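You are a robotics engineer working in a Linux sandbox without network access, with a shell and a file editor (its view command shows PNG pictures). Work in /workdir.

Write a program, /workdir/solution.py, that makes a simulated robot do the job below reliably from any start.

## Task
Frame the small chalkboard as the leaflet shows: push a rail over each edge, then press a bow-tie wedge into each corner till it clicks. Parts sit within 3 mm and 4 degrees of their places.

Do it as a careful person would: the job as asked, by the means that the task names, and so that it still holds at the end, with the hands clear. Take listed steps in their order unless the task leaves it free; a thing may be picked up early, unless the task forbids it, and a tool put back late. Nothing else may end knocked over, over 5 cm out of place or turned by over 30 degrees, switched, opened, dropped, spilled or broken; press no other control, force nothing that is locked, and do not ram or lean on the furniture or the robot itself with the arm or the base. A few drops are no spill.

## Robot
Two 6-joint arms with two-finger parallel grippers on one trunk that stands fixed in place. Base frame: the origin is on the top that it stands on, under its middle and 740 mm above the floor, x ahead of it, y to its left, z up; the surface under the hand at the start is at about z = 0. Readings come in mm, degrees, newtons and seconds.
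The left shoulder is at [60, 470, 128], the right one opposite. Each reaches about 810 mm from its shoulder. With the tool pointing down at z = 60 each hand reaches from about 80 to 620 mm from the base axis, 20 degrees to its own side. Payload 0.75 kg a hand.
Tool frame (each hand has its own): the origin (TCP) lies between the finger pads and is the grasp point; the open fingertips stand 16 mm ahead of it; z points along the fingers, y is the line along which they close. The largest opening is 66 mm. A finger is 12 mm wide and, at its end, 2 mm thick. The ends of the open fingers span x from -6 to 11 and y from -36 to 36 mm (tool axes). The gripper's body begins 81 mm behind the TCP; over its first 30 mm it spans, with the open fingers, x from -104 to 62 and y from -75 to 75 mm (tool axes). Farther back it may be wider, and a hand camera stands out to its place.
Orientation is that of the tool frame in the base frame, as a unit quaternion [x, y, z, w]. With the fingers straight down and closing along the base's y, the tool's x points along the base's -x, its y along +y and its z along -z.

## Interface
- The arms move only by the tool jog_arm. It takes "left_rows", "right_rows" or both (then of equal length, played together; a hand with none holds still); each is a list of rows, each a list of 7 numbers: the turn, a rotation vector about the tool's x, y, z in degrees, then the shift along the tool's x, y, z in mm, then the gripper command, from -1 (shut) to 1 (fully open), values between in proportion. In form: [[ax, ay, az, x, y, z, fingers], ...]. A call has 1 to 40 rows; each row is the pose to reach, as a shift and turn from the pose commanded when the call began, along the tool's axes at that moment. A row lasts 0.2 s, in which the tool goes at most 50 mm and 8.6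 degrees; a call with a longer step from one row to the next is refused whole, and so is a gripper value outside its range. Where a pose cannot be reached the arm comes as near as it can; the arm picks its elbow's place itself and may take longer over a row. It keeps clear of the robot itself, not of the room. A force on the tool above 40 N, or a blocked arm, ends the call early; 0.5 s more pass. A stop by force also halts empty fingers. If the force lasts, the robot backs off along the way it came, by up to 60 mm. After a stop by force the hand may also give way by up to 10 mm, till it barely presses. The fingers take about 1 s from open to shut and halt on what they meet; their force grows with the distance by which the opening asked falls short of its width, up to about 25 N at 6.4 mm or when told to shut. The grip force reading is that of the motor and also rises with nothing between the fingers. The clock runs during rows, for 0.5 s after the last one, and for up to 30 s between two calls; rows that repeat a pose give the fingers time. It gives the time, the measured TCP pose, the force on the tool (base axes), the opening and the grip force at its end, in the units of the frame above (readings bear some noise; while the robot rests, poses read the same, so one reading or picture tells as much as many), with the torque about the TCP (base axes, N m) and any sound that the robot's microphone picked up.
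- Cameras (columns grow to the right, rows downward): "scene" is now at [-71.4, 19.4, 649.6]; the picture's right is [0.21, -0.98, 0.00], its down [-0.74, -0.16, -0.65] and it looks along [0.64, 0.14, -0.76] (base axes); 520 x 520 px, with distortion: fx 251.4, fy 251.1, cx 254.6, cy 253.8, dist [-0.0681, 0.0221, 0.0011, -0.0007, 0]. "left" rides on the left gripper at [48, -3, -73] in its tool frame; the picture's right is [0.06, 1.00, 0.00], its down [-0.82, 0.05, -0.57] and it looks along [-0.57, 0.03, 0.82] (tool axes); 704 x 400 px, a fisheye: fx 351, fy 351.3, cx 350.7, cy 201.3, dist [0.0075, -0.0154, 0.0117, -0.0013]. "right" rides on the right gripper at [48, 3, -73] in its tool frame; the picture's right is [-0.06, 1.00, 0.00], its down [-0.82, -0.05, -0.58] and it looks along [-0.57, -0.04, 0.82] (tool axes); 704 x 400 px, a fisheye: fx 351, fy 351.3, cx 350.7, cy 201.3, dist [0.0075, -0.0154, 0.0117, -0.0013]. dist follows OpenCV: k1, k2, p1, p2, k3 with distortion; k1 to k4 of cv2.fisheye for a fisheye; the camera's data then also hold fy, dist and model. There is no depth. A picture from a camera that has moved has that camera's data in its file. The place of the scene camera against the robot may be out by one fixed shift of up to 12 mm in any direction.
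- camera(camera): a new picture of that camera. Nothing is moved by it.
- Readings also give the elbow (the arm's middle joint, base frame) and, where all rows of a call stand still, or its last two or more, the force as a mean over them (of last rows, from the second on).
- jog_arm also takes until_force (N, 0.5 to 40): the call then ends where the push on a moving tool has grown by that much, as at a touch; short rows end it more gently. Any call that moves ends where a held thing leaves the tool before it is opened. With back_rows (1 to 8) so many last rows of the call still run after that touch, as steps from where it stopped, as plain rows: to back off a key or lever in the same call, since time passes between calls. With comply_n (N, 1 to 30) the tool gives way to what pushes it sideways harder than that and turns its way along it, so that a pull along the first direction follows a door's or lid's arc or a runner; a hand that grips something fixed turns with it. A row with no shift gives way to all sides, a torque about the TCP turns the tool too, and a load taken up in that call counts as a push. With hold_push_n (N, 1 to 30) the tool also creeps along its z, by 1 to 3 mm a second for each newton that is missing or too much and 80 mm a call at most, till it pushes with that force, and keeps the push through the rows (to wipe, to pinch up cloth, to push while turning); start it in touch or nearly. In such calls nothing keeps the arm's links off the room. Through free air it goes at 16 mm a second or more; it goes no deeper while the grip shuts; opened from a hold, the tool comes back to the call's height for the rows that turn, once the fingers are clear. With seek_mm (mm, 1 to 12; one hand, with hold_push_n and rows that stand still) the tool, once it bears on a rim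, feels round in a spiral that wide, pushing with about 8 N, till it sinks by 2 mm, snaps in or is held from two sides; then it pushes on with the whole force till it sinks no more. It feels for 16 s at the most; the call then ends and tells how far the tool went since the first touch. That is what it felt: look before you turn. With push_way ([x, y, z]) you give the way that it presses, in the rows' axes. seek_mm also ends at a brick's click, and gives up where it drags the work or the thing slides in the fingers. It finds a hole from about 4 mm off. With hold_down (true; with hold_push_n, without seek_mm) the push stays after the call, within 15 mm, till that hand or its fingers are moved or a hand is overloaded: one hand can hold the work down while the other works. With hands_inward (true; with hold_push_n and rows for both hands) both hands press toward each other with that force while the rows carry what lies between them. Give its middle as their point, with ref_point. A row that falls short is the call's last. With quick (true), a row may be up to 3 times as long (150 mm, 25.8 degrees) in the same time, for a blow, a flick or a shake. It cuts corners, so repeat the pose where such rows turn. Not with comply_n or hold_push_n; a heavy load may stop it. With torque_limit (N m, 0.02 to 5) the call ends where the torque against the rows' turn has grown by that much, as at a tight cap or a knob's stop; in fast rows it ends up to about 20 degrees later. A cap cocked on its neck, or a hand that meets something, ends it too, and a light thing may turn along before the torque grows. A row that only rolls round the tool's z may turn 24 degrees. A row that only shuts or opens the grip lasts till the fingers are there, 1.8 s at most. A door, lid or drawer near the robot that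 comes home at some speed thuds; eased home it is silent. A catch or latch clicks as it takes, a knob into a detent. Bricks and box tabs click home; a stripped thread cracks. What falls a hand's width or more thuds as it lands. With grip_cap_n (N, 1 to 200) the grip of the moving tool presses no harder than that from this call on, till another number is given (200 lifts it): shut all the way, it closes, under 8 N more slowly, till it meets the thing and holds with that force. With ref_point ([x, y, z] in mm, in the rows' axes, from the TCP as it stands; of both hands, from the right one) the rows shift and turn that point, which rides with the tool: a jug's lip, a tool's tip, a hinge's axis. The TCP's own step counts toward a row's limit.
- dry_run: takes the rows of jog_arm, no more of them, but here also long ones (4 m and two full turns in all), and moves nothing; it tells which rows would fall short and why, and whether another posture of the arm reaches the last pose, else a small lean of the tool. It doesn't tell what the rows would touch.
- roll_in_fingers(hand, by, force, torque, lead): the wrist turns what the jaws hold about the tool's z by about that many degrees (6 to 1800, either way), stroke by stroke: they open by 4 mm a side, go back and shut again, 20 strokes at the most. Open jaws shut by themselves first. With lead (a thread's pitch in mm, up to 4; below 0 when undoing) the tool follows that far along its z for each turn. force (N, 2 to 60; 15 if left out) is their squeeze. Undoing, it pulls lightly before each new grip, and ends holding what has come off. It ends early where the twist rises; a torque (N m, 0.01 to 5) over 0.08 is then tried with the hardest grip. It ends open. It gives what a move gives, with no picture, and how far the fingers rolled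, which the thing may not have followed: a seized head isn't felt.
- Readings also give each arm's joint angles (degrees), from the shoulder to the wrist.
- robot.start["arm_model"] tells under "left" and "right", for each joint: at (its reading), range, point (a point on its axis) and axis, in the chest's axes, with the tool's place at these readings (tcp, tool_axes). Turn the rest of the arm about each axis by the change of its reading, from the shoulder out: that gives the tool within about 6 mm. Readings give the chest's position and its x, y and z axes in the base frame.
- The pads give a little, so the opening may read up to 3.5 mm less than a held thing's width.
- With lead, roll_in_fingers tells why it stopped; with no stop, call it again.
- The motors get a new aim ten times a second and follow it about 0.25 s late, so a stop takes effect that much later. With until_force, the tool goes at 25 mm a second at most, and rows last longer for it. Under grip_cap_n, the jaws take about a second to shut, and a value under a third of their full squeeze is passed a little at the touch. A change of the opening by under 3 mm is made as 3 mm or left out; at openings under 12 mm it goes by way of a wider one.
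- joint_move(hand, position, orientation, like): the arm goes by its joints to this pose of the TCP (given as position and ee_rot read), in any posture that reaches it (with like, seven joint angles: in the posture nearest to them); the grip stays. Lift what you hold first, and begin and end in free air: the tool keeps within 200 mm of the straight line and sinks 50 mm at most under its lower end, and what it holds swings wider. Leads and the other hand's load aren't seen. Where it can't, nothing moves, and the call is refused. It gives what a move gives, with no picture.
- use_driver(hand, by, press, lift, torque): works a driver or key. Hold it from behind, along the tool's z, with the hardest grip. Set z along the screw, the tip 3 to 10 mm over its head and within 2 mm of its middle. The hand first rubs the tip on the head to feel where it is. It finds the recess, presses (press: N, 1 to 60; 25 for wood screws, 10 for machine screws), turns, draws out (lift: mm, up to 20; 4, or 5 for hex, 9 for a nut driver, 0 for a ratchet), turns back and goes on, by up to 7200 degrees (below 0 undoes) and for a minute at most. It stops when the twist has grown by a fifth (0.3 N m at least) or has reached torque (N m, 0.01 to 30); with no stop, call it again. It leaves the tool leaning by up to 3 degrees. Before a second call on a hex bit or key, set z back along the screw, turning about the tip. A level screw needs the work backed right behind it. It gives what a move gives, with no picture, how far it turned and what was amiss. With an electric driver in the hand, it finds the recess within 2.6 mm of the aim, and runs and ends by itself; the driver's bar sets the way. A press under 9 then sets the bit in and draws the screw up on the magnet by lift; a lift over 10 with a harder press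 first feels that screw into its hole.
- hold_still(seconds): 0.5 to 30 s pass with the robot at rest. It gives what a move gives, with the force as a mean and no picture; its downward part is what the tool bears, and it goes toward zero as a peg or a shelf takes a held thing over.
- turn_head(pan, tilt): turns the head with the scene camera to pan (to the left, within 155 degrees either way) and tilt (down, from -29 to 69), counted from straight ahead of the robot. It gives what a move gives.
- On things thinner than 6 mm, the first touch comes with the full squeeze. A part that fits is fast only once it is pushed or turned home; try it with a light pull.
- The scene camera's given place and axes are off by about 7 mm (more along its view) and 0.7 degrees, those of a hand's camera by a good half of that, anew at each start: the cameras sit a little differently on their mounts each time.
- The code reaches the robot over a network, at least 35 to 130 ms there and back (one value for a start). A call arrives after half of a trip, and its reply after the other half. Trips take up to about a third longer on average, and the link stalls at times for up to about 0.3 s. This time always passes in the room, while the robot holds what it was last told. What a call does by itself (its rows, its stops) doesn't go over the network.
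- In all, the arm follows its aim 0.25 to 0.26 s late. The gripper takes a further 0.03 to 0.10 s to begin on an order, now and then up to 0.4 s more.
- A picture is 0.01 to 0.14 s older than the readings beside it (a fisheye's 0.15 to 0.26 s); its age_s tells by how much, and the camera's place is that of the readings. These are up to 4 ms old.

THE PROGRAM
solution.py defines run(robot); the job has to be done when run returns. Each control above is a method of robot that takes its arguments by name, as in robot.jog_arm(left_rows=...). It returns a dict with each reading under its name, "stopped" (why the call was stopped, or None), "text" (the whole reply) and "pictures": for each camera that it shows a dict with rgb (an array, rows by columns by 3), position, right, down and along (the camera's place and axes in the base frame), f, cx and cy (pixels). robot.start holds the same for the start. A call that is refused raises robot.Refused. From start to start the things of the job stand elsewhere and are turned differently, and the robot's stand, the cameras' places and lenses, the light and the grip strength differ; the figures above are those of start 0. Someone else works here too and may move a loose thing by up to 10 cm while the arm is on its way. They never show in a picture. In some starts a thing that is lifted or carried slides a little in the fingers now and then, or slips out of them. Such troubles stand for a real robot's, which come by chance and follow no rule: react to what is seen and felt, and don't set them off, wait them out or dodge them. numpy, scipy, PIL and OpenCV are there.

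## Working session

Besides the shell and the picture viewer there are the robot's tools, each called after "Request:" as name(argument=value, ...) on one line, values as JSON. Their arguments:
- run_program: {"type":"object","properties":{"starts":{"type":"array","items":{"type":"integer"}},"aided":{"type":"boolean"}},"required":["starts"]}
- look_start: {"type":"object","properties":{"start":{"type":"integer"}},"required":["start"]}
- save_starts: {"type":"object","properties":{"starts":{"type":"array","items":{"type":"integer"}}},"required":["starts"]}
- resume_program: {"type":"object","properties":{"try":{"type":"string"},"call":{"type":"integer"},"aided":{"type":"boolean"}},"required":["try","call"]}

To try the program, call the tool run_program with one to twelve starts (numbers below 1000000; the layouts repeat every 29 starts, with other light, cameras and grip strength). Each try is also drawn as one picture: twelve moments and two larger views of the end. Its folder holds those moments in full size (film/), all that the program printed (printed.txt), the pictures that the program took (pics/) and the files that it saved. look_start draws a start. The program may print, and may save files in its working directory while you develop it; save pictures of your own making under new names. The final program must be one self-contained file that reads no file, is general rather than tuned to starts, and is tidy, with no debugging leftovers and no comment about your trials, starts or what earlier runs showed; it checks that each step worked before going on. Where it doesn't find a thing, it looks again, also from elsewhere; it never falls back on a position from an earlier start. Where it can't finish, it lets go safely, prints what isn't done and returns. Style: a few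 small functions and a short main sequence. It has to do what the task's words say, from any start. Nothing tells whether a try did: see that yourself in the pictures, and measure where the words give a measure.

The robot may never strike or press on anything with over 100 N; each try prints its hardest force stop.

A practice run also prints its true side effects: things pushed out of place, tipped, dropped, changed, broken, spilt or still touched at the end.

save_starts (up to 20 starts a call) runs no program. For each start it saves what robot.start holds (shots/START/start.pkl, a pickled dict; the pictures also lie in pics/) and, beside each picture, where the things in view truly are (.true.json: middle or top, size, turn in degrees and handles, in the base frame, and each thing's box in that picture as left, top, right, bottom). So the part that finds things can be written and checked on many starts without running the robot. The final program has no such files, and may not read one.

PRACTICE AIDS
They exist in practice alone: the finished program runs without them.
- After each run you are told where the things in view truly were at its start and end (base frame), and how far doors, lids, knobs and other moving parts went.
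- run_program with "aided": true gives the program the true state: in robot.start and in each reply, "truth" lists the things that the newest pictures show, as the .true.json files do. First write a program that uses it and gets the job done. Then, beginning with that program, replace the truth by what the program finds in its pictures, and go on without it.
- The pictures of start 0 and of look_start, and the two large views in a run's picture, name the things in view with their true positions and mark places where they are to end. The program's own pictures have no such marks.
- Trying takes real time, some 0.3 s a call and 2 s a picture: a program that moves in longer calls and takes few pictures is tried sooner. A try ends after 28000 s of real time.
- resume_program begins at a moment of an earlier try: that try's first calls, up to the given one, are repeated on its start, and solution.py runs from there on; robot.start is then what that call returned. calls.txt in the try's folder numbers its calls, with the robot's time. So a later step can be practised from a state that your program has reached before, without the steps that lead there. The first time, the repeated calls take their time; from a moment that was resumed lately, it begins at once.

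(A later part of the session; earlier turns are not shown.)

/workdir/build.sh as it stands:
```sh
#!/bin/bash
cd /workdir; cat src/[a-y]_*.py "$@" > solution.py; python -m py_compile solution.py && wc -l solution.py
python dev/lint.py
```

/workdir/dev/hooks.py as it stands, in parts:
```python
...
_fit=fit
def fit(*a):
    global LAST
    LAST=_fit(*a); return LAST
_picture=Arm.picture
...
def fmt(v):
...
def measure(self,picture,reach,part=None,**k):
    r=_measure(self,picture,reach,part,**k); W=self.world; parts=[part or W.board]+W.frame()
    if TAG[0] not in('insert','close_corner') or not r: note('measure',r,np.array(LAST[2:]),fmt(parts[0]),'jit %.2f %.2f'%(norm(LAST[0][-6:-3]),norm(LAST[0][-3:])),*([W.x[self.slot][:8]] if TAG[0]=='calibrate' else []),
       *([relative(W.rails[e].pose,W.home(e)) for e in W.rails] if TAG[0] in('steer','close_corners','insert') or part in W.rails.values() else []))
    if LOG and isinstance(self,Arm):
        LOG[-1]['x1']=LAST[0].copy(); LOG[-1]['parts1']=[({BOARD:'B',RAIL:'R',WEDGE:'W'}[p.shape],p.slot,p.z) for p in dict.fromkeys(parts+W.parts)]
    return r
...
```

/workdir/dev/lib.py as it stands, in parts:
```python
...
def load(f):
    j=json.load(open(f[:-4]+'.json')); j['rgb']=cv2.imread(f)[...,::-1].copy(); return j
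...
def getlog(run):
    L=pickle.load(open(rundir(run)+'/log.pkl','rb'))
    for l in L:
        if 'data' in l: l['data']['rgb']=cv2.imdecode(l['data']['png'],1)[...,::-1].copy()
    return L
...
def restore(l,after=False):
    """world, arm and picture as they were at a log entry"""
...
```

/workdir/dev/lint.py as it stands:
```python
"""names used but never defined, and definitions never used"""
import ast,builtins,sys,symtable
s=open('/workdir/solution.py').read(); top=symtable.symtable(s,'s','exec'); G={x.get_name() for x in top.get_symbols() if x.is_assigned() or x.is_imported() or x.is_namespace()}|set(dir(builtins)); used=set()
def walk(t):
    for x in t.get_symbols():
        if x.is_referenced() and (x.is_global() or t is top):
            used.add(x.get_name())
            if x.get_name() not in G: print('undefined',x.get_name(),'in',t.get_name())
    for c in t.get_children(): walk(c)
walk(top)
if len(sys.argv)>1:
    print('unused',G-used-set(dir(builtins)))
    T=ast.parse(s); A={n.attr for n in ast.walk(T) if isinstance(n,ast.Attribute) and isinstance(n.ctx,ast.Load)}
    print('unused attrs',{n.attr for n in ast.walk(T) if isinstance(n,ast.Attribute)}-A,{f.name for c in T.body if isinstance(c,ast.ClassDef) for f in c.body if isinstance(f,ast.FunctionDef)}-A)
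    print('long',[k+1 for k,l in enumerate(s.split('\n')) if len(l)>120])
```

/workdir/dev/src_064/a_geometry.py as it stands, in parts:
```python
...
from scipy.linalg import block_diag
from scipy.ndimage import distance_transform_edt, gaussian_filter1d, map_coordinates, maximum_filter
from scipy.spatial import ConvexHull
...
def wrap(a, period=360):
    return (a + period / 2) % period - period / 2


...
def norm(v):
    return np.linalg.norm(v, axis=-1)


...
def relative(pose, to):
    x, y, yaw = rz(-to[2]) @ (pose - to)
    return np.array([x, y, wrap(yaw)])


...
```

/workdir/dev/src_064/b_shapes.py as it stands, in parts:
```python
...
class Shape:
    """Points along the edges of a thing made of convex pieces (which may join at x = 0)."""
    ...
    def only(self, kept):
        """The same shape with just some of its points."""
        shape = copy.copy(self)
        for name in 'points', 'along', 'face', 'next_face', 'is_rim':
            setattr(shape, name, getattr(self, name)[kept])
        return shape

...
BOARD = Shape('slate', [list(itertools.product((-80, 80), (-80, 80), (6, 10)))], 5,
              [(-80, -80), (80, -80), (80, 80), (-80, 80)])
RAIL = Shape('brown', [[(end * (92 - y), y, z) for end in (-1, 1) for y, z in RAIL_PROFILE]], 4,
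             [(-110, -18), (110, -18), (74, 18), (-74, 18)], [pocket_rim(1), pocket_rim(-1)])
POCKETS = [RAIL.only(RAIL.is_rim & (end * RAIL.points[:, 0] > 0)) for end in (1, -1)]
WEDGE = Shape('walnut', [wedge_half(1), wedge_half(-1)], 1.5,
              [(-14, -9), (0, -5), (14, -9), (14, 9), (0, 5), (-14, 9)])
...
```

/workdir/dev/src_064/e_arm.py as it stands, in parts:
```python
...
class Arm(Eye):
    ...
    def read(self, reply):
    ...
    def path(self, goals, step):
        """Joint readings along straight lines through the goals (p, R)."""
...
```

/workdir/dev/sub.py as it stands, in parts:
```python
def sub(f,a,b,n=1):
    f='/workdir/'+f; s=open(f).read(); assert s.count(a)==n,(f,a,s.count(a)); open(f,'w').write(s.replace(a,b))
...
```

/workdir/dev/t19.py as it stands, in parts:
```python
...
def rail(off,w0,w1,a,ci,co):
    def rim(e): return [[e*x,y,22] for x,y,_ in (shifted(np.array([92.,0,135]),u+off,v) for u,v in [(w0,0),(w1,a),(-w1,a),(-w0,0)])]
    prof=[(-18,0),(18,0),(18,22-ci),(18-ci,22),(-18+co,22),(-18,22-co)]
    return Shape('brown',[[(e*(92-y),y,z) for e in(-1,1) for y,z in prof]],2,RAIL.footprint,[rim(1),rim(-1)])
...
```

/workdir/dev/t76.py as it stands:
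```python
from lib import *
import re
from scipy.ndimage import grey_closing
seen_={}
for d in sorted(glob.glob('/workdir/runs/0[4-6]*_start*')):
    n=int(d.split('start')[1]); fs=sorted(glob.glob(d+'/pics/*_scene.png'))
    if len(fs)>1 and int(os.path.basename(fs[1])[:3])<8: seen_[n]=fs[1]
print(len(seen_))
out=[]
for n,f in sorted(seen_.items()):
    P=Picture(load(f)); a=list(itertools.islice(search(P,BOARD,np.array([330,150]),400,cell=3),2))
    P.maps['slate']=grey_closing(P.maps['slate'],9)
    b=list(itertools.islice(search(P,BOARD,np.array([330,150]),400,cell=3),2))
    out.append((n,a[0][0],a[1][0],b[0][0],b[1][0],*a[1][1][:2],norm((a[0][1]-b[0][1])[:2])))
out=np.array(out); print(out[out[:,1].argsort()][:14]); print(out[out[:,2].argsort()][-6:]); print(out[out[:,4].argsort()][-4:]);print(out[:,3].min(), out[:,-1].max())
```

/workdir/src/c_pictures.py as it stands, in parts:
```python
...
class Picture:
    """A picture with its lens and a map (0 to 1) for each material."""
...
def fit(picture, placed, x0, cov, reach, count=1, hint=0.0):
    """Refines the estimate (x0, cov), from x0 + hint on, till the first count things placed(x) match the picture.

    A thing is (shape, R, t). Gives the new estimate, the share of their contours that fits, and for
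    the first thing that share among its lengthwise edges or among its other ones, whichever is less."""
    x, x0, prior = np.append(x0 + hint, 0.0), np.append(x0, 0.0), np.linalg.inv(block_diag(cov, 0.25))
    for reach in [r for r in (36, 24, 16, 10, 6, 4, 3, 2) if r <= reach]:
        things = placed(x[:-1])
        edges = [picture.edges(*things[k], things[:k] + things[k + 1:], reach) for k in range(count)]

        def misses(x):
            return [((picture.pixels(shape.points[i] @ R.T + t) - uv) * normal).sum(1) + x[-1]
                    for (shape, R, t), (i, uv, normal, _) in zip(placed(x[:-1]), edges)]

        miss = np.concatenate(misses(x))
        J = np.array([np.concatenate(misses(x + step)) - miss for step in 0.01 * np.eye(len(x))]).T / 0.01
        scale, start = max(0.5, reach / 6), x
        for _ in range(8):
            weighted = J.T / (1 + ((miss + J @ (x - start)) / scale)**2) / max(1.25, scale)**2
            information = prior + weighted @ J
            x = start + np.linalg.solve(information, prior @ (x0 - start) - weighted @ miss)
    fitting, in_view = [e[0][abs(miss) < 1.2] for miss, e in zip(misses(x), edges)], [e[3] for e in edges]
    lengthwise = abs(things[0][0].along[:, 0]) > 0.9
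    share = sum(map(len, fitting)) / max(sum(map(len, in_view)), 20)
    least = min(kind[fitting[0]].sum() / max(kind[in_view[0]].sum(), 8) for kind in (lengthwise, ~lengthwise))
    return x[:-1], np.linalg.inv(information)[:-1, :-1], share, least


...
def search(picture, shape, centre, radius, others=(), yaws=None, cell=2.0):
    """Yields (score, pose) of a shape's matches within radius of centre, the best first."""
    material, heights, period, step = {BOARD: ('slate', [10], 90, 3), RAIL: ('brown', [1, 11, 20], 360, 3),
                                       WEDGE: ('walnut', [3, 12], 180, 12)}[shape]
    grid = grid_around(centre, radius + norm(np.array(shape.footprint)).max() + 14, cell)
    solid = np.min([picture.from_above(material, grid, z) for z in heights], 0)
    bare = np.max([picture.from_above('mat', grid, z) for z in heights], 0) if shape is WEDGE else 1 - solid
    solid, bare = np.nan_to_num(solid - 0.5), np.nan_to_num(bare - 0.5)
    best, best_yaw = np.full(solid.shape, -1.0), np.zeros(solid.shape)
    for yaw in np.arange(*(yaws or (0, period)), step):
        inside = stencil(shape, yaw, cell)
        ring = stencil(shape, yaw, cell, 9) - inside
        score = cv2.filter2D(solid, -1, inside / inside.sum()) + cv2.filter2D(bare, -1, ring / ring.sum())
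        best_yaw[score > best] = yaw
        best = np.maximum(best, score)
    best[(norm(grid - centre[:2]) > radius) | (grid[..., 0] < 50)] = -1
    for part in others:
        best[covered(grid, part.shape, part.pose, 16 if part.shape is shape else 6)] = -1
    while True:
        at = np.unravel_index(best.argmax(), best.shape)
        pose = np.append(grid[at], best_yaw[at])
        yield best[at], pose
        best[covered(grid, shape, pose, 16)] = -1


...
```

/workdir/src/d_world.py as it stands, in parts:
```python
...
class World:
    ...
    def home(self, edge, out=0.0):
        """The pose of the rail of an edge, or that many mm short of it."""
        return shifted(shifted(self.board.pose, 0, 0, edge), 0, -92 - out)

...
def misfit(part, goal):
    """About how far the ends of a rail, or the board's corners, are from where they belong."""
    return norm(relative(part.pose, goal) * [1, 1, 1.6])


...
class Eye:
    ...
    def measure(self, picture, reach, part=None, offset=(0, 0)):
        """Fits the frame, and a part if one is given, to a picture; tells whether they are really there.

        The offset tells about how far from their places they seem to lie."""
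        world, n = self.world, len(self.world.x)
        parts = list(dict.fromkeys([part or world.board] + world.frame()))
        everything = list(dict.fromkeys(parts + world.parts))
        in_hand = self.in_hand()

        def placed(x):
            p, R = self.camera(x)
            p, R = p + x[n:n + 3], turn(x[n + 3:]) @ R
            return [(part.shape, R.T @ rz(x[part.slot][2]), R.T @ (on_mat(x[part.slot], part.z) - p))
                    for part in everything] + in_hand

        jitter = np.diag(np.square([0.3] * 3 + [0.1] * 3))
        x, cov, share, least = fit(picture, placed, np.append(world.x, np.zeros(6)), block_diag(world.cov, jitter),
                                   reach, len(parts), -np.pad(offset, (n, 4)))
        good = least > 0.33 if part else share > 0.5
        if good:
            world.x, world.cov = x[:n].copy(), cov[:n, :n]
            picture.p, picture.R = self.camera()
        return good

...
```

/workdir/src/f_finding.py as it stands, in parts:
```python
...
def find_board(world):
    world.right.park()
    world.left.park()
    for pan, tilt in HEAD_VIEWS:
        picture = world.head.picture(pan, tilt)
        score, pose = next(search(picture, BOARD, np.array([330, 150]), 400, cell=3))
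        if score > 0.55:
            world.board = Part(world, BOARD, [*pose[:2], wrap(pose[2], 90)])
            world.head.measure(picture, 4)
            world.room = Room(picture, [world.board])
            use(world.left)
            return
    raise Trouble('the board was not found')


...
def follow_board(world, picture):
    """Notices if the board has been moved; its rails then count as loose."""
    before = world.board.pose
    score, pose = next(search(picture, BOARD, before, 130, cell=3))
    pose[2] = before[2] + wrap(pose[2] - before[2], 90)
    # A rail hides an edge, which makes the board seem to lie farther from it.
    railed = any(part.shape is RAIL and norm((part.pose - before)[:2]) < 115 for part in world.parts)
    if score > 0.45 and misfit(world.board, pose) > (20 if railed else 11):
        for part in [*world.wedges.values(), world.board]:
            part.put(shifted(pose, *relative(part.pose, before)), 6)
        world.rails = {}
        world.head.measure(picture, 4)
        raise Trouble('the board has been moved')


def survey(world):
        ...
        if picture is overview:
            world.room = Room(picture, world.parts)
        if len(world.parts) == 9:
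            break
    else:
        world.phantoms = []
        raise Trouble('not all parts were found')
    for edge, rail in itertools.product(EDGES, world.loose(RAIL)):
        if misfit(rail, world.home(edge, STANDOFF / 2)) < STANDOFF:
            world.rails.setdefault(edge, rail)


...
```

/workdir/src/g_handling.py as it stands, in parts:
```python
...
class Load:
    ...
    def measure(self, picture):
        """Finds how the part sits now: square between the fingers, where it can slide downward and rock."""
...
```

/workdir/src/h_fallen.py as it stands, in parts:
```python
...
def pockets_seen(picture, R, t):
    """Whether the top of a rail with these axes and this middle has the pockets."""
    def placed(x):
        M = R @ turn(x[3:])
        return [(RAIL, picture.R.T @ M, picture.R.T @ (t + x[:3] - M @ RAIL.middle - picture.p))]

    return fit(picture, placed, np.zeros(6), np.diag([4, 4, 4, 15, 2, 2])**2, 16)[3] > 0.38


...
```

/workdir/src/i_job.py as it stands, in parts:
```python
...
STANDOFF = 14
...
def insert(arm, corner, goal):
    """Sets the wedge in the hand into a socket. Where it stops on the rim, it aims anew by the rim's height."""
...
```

```bash
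cd /workdir; rm -rf dev/src_067; cp -r src dev/src_067; python - <<'E'
import sys; sys.path.insert(0,'dev')
from sub import *
sub('src/a_geometry.py','from scipy.ndimage import distance_transform_edt, gaussian_filter1d, map_coordinates, maximum_filter','from scipy.ndimage import distance_transform_edt, gaussian_filter1d, grey_closing, map_coordinates, maximum_filter')
sub('src/b_shapes.py','WEDGE = Shape(','ENDS = RAIL.only(abs(RAIL.along[:, 0]) < 0.9)\nWEDGE = Shape(')
sub('src/c_pictures.py','''    the first thing that share among its lengthwise edges or among its other ones, whichever is less."""''','''    the first thing that share among its lengthwise edges and among its other ones."""''')
sub('src/c_pictures.py','''    least = min(kind[fitting[0]].sum() / max(kind[in_view[0]].sum(), 8) for kind in (lengthwise, ~lengthwise))
    return x[:-1], np.linalg.inv(information)[:-1, :-1], share, least
''','''    shares = [kind[fitting[0]].sum() / max(kind[in_view[0]].sum(), 8) for kind in (lengthwise, ~lengthwise)]
    return x[:-1], np.linalg.inv(information)[:-1, :-1], share, shares


def ends_seen(picture, rail, *others):
    """Whether the ends of a rail (shape, R, t) match the picture when they may shift a little on their own."""
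    _, R, t = rail
    x, _, share, _ = fit(picture, lambda x: [(ENDS, R, t + R[:, :2] @ x), *others], np.zeros(2), 2 * np.eye(2), 6)
    return share > 0.5 and norm(x) < 3
''')
sub('src/c_pictures.py','''    best, best_yaw = np.full''','''    if shape is BOARD:
        solid = grey_closing(solid, 9)  # wipes out the lettering
    best, best_yaw = np.full''')
sub('src/d_world.py','''        x, cov, share, least = fit(picture, placed, np.append(world.x, np.zeros(6)), block_diag(world.cov, jitter),
                                   reach, len(parts), -np.pad(offset, (n, 4)))
        good = least > 0.33 if part else share > 0.5
''','''        x, cov, share, shares = fit(picture, placed, np.append(world.x, np.zeros(6)), block_diag(world.cov, jitter),
                                    reach, len(parts), -np.pad(offset, (n, 4)))
        if part and part.shape is RAIL:
            good = shares[0] > 0.3 and ends_seen(picture, *placed(x))
        else:
            good = min(shares) > 0.33 if part else share > 0.5
''')
sub('src/h_fallen.py','return fit(picture, placed, np.zeros(6), np.diag([4, 4, 4, 15, 2, 2])**2, 16)[3] > 0.38','return min(fit(picture, placed, np.zeros(6), np.diag([4, 4, 4, 15, 2, 2])**2, 16)[3]) > 0.38')
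sub('src/f_finding.py','if misfit(rail, world.home(edge, STANDOFF / 2)) < STANDOFF:','if norm(relative(rail.pose, world.home(edge, STANDOFF / 2)) * [0.35, 1, 1.6]) < STANDOFF:')
sub('src/f_finding.py','        if score > 0.55:\n            world.board','        if score > 0.6:\n            world.board')
s=open('dev/hooks.py').read()
s=s.replace('''    global LAST
    LAST=_fit(*a); return LAST''','''    global LAST,ENDFIT
    r=_fit(*a)
    if sys._getframe(1).f_code.co_name=='ends_seen': ENDFIT='ends %.2f %.1f'%(r[2],norm(r[0]))
    else: LAST=r[:3]+tuple(r[3]); ENDFIT=''
    return r''').replace("np.array(LAST[2:]),fmt(parts[0])","np.array(LAST[2:]),ENDFIT,fmt(parts[0])")
open('dev/hooks.py','w').write(s)
E
cat > dev/t80.py <<'E'
from lib import *
import re
out=[]
for d in sorted(glob.glob('/workdir/runs/06[67]_start*')):
    T=open(d+'/trace.txt').read()
    for m in re.finditer(r'^ *(\d+) +board (\S+) \[(.*?)\] (\S+)\n(?:.*\n)*?.*-> B\[(.*?)\]',T,re.M):
        n=int(m[1]); fs=[f for f in glob.glob(d+'/pics/*_scene.png') if abs(int(os.path.basename(f)[:3])-n)<=1]
        if not fs: continue
        P=Picture(load(fs[0])); B=np.array(m[5].split(),float)
        s,p=next(search(P,BOARD,B,130,cell=3))
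        import lib; g=lib.grey_closing; lib.grey_closing=lambda a,k:a
        s0,p0=next(search(P,BOARD,B,130,cell=3)); lib.grey_closing=g
        out.append((int(d.split('start')[1]),n,s0,s,norm((p-p0)[:2]),wrap(p[2]-p0[2],90),norm(np.array(m[3].split(),float))))
out=np.array(out); print(len(out)); print(np.percentile(out[:,2:],[0,3,10,50,90,97,100],axis=0)); print(out[out[:,3].argsort()[:5]]);print(out[out[:,4].argsort()[-5:]])
E
cd dev; python t80.py; python t76.py | tail -1
```

```text
8
[[ 0.52  0.7   0.    0.    3.  ]
 [ 0.52  0.7   0.    0.    3.  ]
 [ 0.53  0.7   0.    0.    3.  ]
 [ 0.67  0.83  0.    0.    3.  ]
 [ 0.68  0.84  0.    0.   13.42]
 [ 0.69  0.86  0.    0.   13.42]
 [ 0.69  0.86  0.    0.   13.42]]
[[ 79.   167.     0.55   0.7    0.     0.    10.82]
 [ 71.   342.     0.52   0.71   0.     0.    13.42]
 [ 71.   303.     0.53   0.72   0.     0.    13.42]
 [ 67.    69.     0.67   0.83   0.     0.     3.  ]
 [ 67.    67.     0.67   0.83   0.     0.     3.  ]]
[[ 67.    69.     0.67   0.83   0.     0.     3.  ]
 [ 67.    71.     0.67   0.83   0.     0.     3.  ]
 [ 71.   303.     0.53   0.72   0.     0.    13.42]
 [ 71.   342.     0.52   0.71   0.     0.    13.42]
 [ 79.   167.     0.55   0.7    0.     0.    10.82]]
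0.7762857675552368 0.0
```

```bash
cd /workdir; sed -i 's/if score > 0.45 and misfit(world.board/if score > 0.55 and misfit(world.board/' src/f_finding.py; grep -h -o "board 0\.[0-9]*" runs/06[5-7]*/trace.txt | sort | uniq -c | head -8; cd dev; cat > t81.py <<'E'
from lib import *
import lib, multiprocessing as mp
def job(run):
    out=[]
    for l in getlog(run):
        if l['tag'] not in('look','steer') or 'x1' not in l or l['parts1'][0][0]!='R': continue
        W,A,P=restore(l,True); part=W.parts[0]; xa=W.x.copy()
        W.rails={k:r for k,r in enumerate(W.parts) if r is not part and r.shape is RAIL and norm((r.pose-W.board.pose)[:2])<100}
        if len(l['x'])!=len(xa): continue
        c0=W.cov.copy()
        W.x=l['x'].copy(); ok=A.measure(P,10 if l['tag']=='look' else 6,part)
        out.append((run,l['call'],l['tag'],ok,*relative(part.pose,xa[part.slot]),lib.LAST[2],norm(lib.LAST[0][:2]) if len(lib.LAST[0])==2 else -1))
    return out
if __name__=='__main__':
    runs=[f'{int(os.path.basename(d)[:3])}/{d.split("start")[1]}' for d in sorted(glob.glob('/workdir/runs/06[3-7]_start*')) if os.path.exists(d+'/log.pkl')]
    with mp.Pool(2) as pool: res=sum(pool.map(job,runs),[])
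    print(len(res),sum(r[3] for r in res))
    for r in res:
        if not r[3] and norm(np.array(r[4:6]))<8: print(*r[:3],np.array(r[4:]))
E
time OMP_NUM_THREADS=1 timeout 570 python t81.py
```

```text
      1 board 0.45
      3 board 0.46
      2 board 0.47
      3 board 0.48
     10 board 0.49
     17 board 0.50
      7 board 0.51
     15 board 0.52
1728 1691
64/35 128 look [ 0.32 -0.5   0.01  0.25 -1.  ]
64/42 116 look [ 1.35 -1.36  0.93  0.48 -1.  ]
64/46 127 look [ 0.    0.    0.    0.16 -1.  ]
64/51 96 look [ 0.    0.    0.    0.24 -1.  ]
64/52 186 steer [ 0.08 -1.63 -0.61  0.47  0.17]
64/52 190 steer [ 0.69 -0.38 -0.08  0.44  0.4 ]
65/36 159 look [ 0.    0.    0.    0.25 -1.  ]
65/46 159 look [ 1.16 -0.83  0.55  0.45 -1.  ]
66/63 49 look [0.7  5.58 1.76 0.24 0.95]
66/63 164 look [-0.79 -0.86 -0.03  0.61 -1.  ]
66/64 70 look [-0.68 -0.28 -0.1   0.25 -1.  ]
66/65 226 look [ 0.44 -4.59  1.51  0.61 -1.  ]
66/66 83 look [ 2.07  7.44  0.85  0.08 -1.  ]
67/71 164 look [-1.98 -1.71  0.01  0.35  0.17]
67/71 169 steer [ 0.8   0.04 -0.16  0.49 -1.  ]
67/71 174 steer [-0.92 -0.07  0.19  0.43  0.6 ]
67/71 178 steer [-0.12  0.34 -0.    0.45  0.18]
67/71 182 steer [-0.21 -0.19  0.03  0.45  0.15]
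67/71 186 look [-0.46 -0.19 -0.07  0.45  0.11]
67/78 118 look [ 0.51 -0.64 -0.12  0.21 -1.  ]
67/79 99 look [-1.73  7.64 -1.01  0.23 -1.  ]
67/79 271 look [-3.59 -5.4  -0.6   0.28 -1.  ]
real	2m29.684s
user	4m26.908s
sys	0m1.156s
```

```bash
cd /workdir; ./build.sh dev/hooks.py; awk 'length>120' src/*.py; cat dev/tr.sh; bash dev/tr.sh 067 2>/dev/null | grep -v "^ *$" | cut -c1-330 | grep -v -E "in the way|not found" | head -70
```

```text
1793 solution.py
undefined LAST in measure
undefined ENDFIT in measure
undefined LAST in ms
undefined LAST in lm
undefined SNAP in unsnap
for d in runs/$1*/; do echo "$(basename $d): $(grep -E '^ *[0-9]+ {2,4}!! (fit_|recover|find)' $d/trace.txt | sed -E "s/^ *([0-9]+) +!! ([a-z_]+) [A-Za-z]+\('?([^']*)'?\)/\1 \3;/" | cut -c1-60 | tr '\n' ' ') | sinks $(grep -A40 ' sink left' $d/trace.txt | grep -E '^ *[0-9]+ +-> -?[0-9]' | awk '{printf "%.1f ",$3}')"; done
067_start67:  | sinks 4.4 4.0 5.0 4.3 
067_start70: 632 a wedge does not go into its socket;  | sinks 0.3 3.4 2.3 1.9 -2.0 -2.7 0.8 0.9 3.4 -0.6 4.2 
067_start72: 191 a part is not where it was;  | sinks 4.9 4.6 3.6 4.3 
067_start73: 415 the fingers missed a part;  | sinks 5.1 4.9 0.1 2.6 3.6 
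067_start74: 275 a part slipped out of the fingers; 298 a part slipped out of the fingers; 513 a part slipped out of the fingers;  | sinks -1.5 4.0 3.4 0.8 4.4 4.5 
067_start75: 32 a part is not where it was;  | sinks 5.6 4.8 2.9 4.0 
067_start76: 403 a part slipped out of the fingers; 765 a part slipped out of the fingers;  | sinks 5.2 -0.6 -3.7 5.3 3.1 -1.8 3.0 
067_start77:  | sinks 0.3 3.3 3.9 3.6 -0.2 4.4 
067_start78: 118 a part is not where it was;  | sinks 3.6 4.3 -1.2 -0.5 4.3 2.4 
067_start79: 151 the left hand does not get where it is to go; 164 the fingers met something beside a part; 178 the fingers met something beside a part; 192 the fingers met something beside a part;  | sinks 4.4 4.3 3.2 4.8 
067_start80:  | sinks 
```

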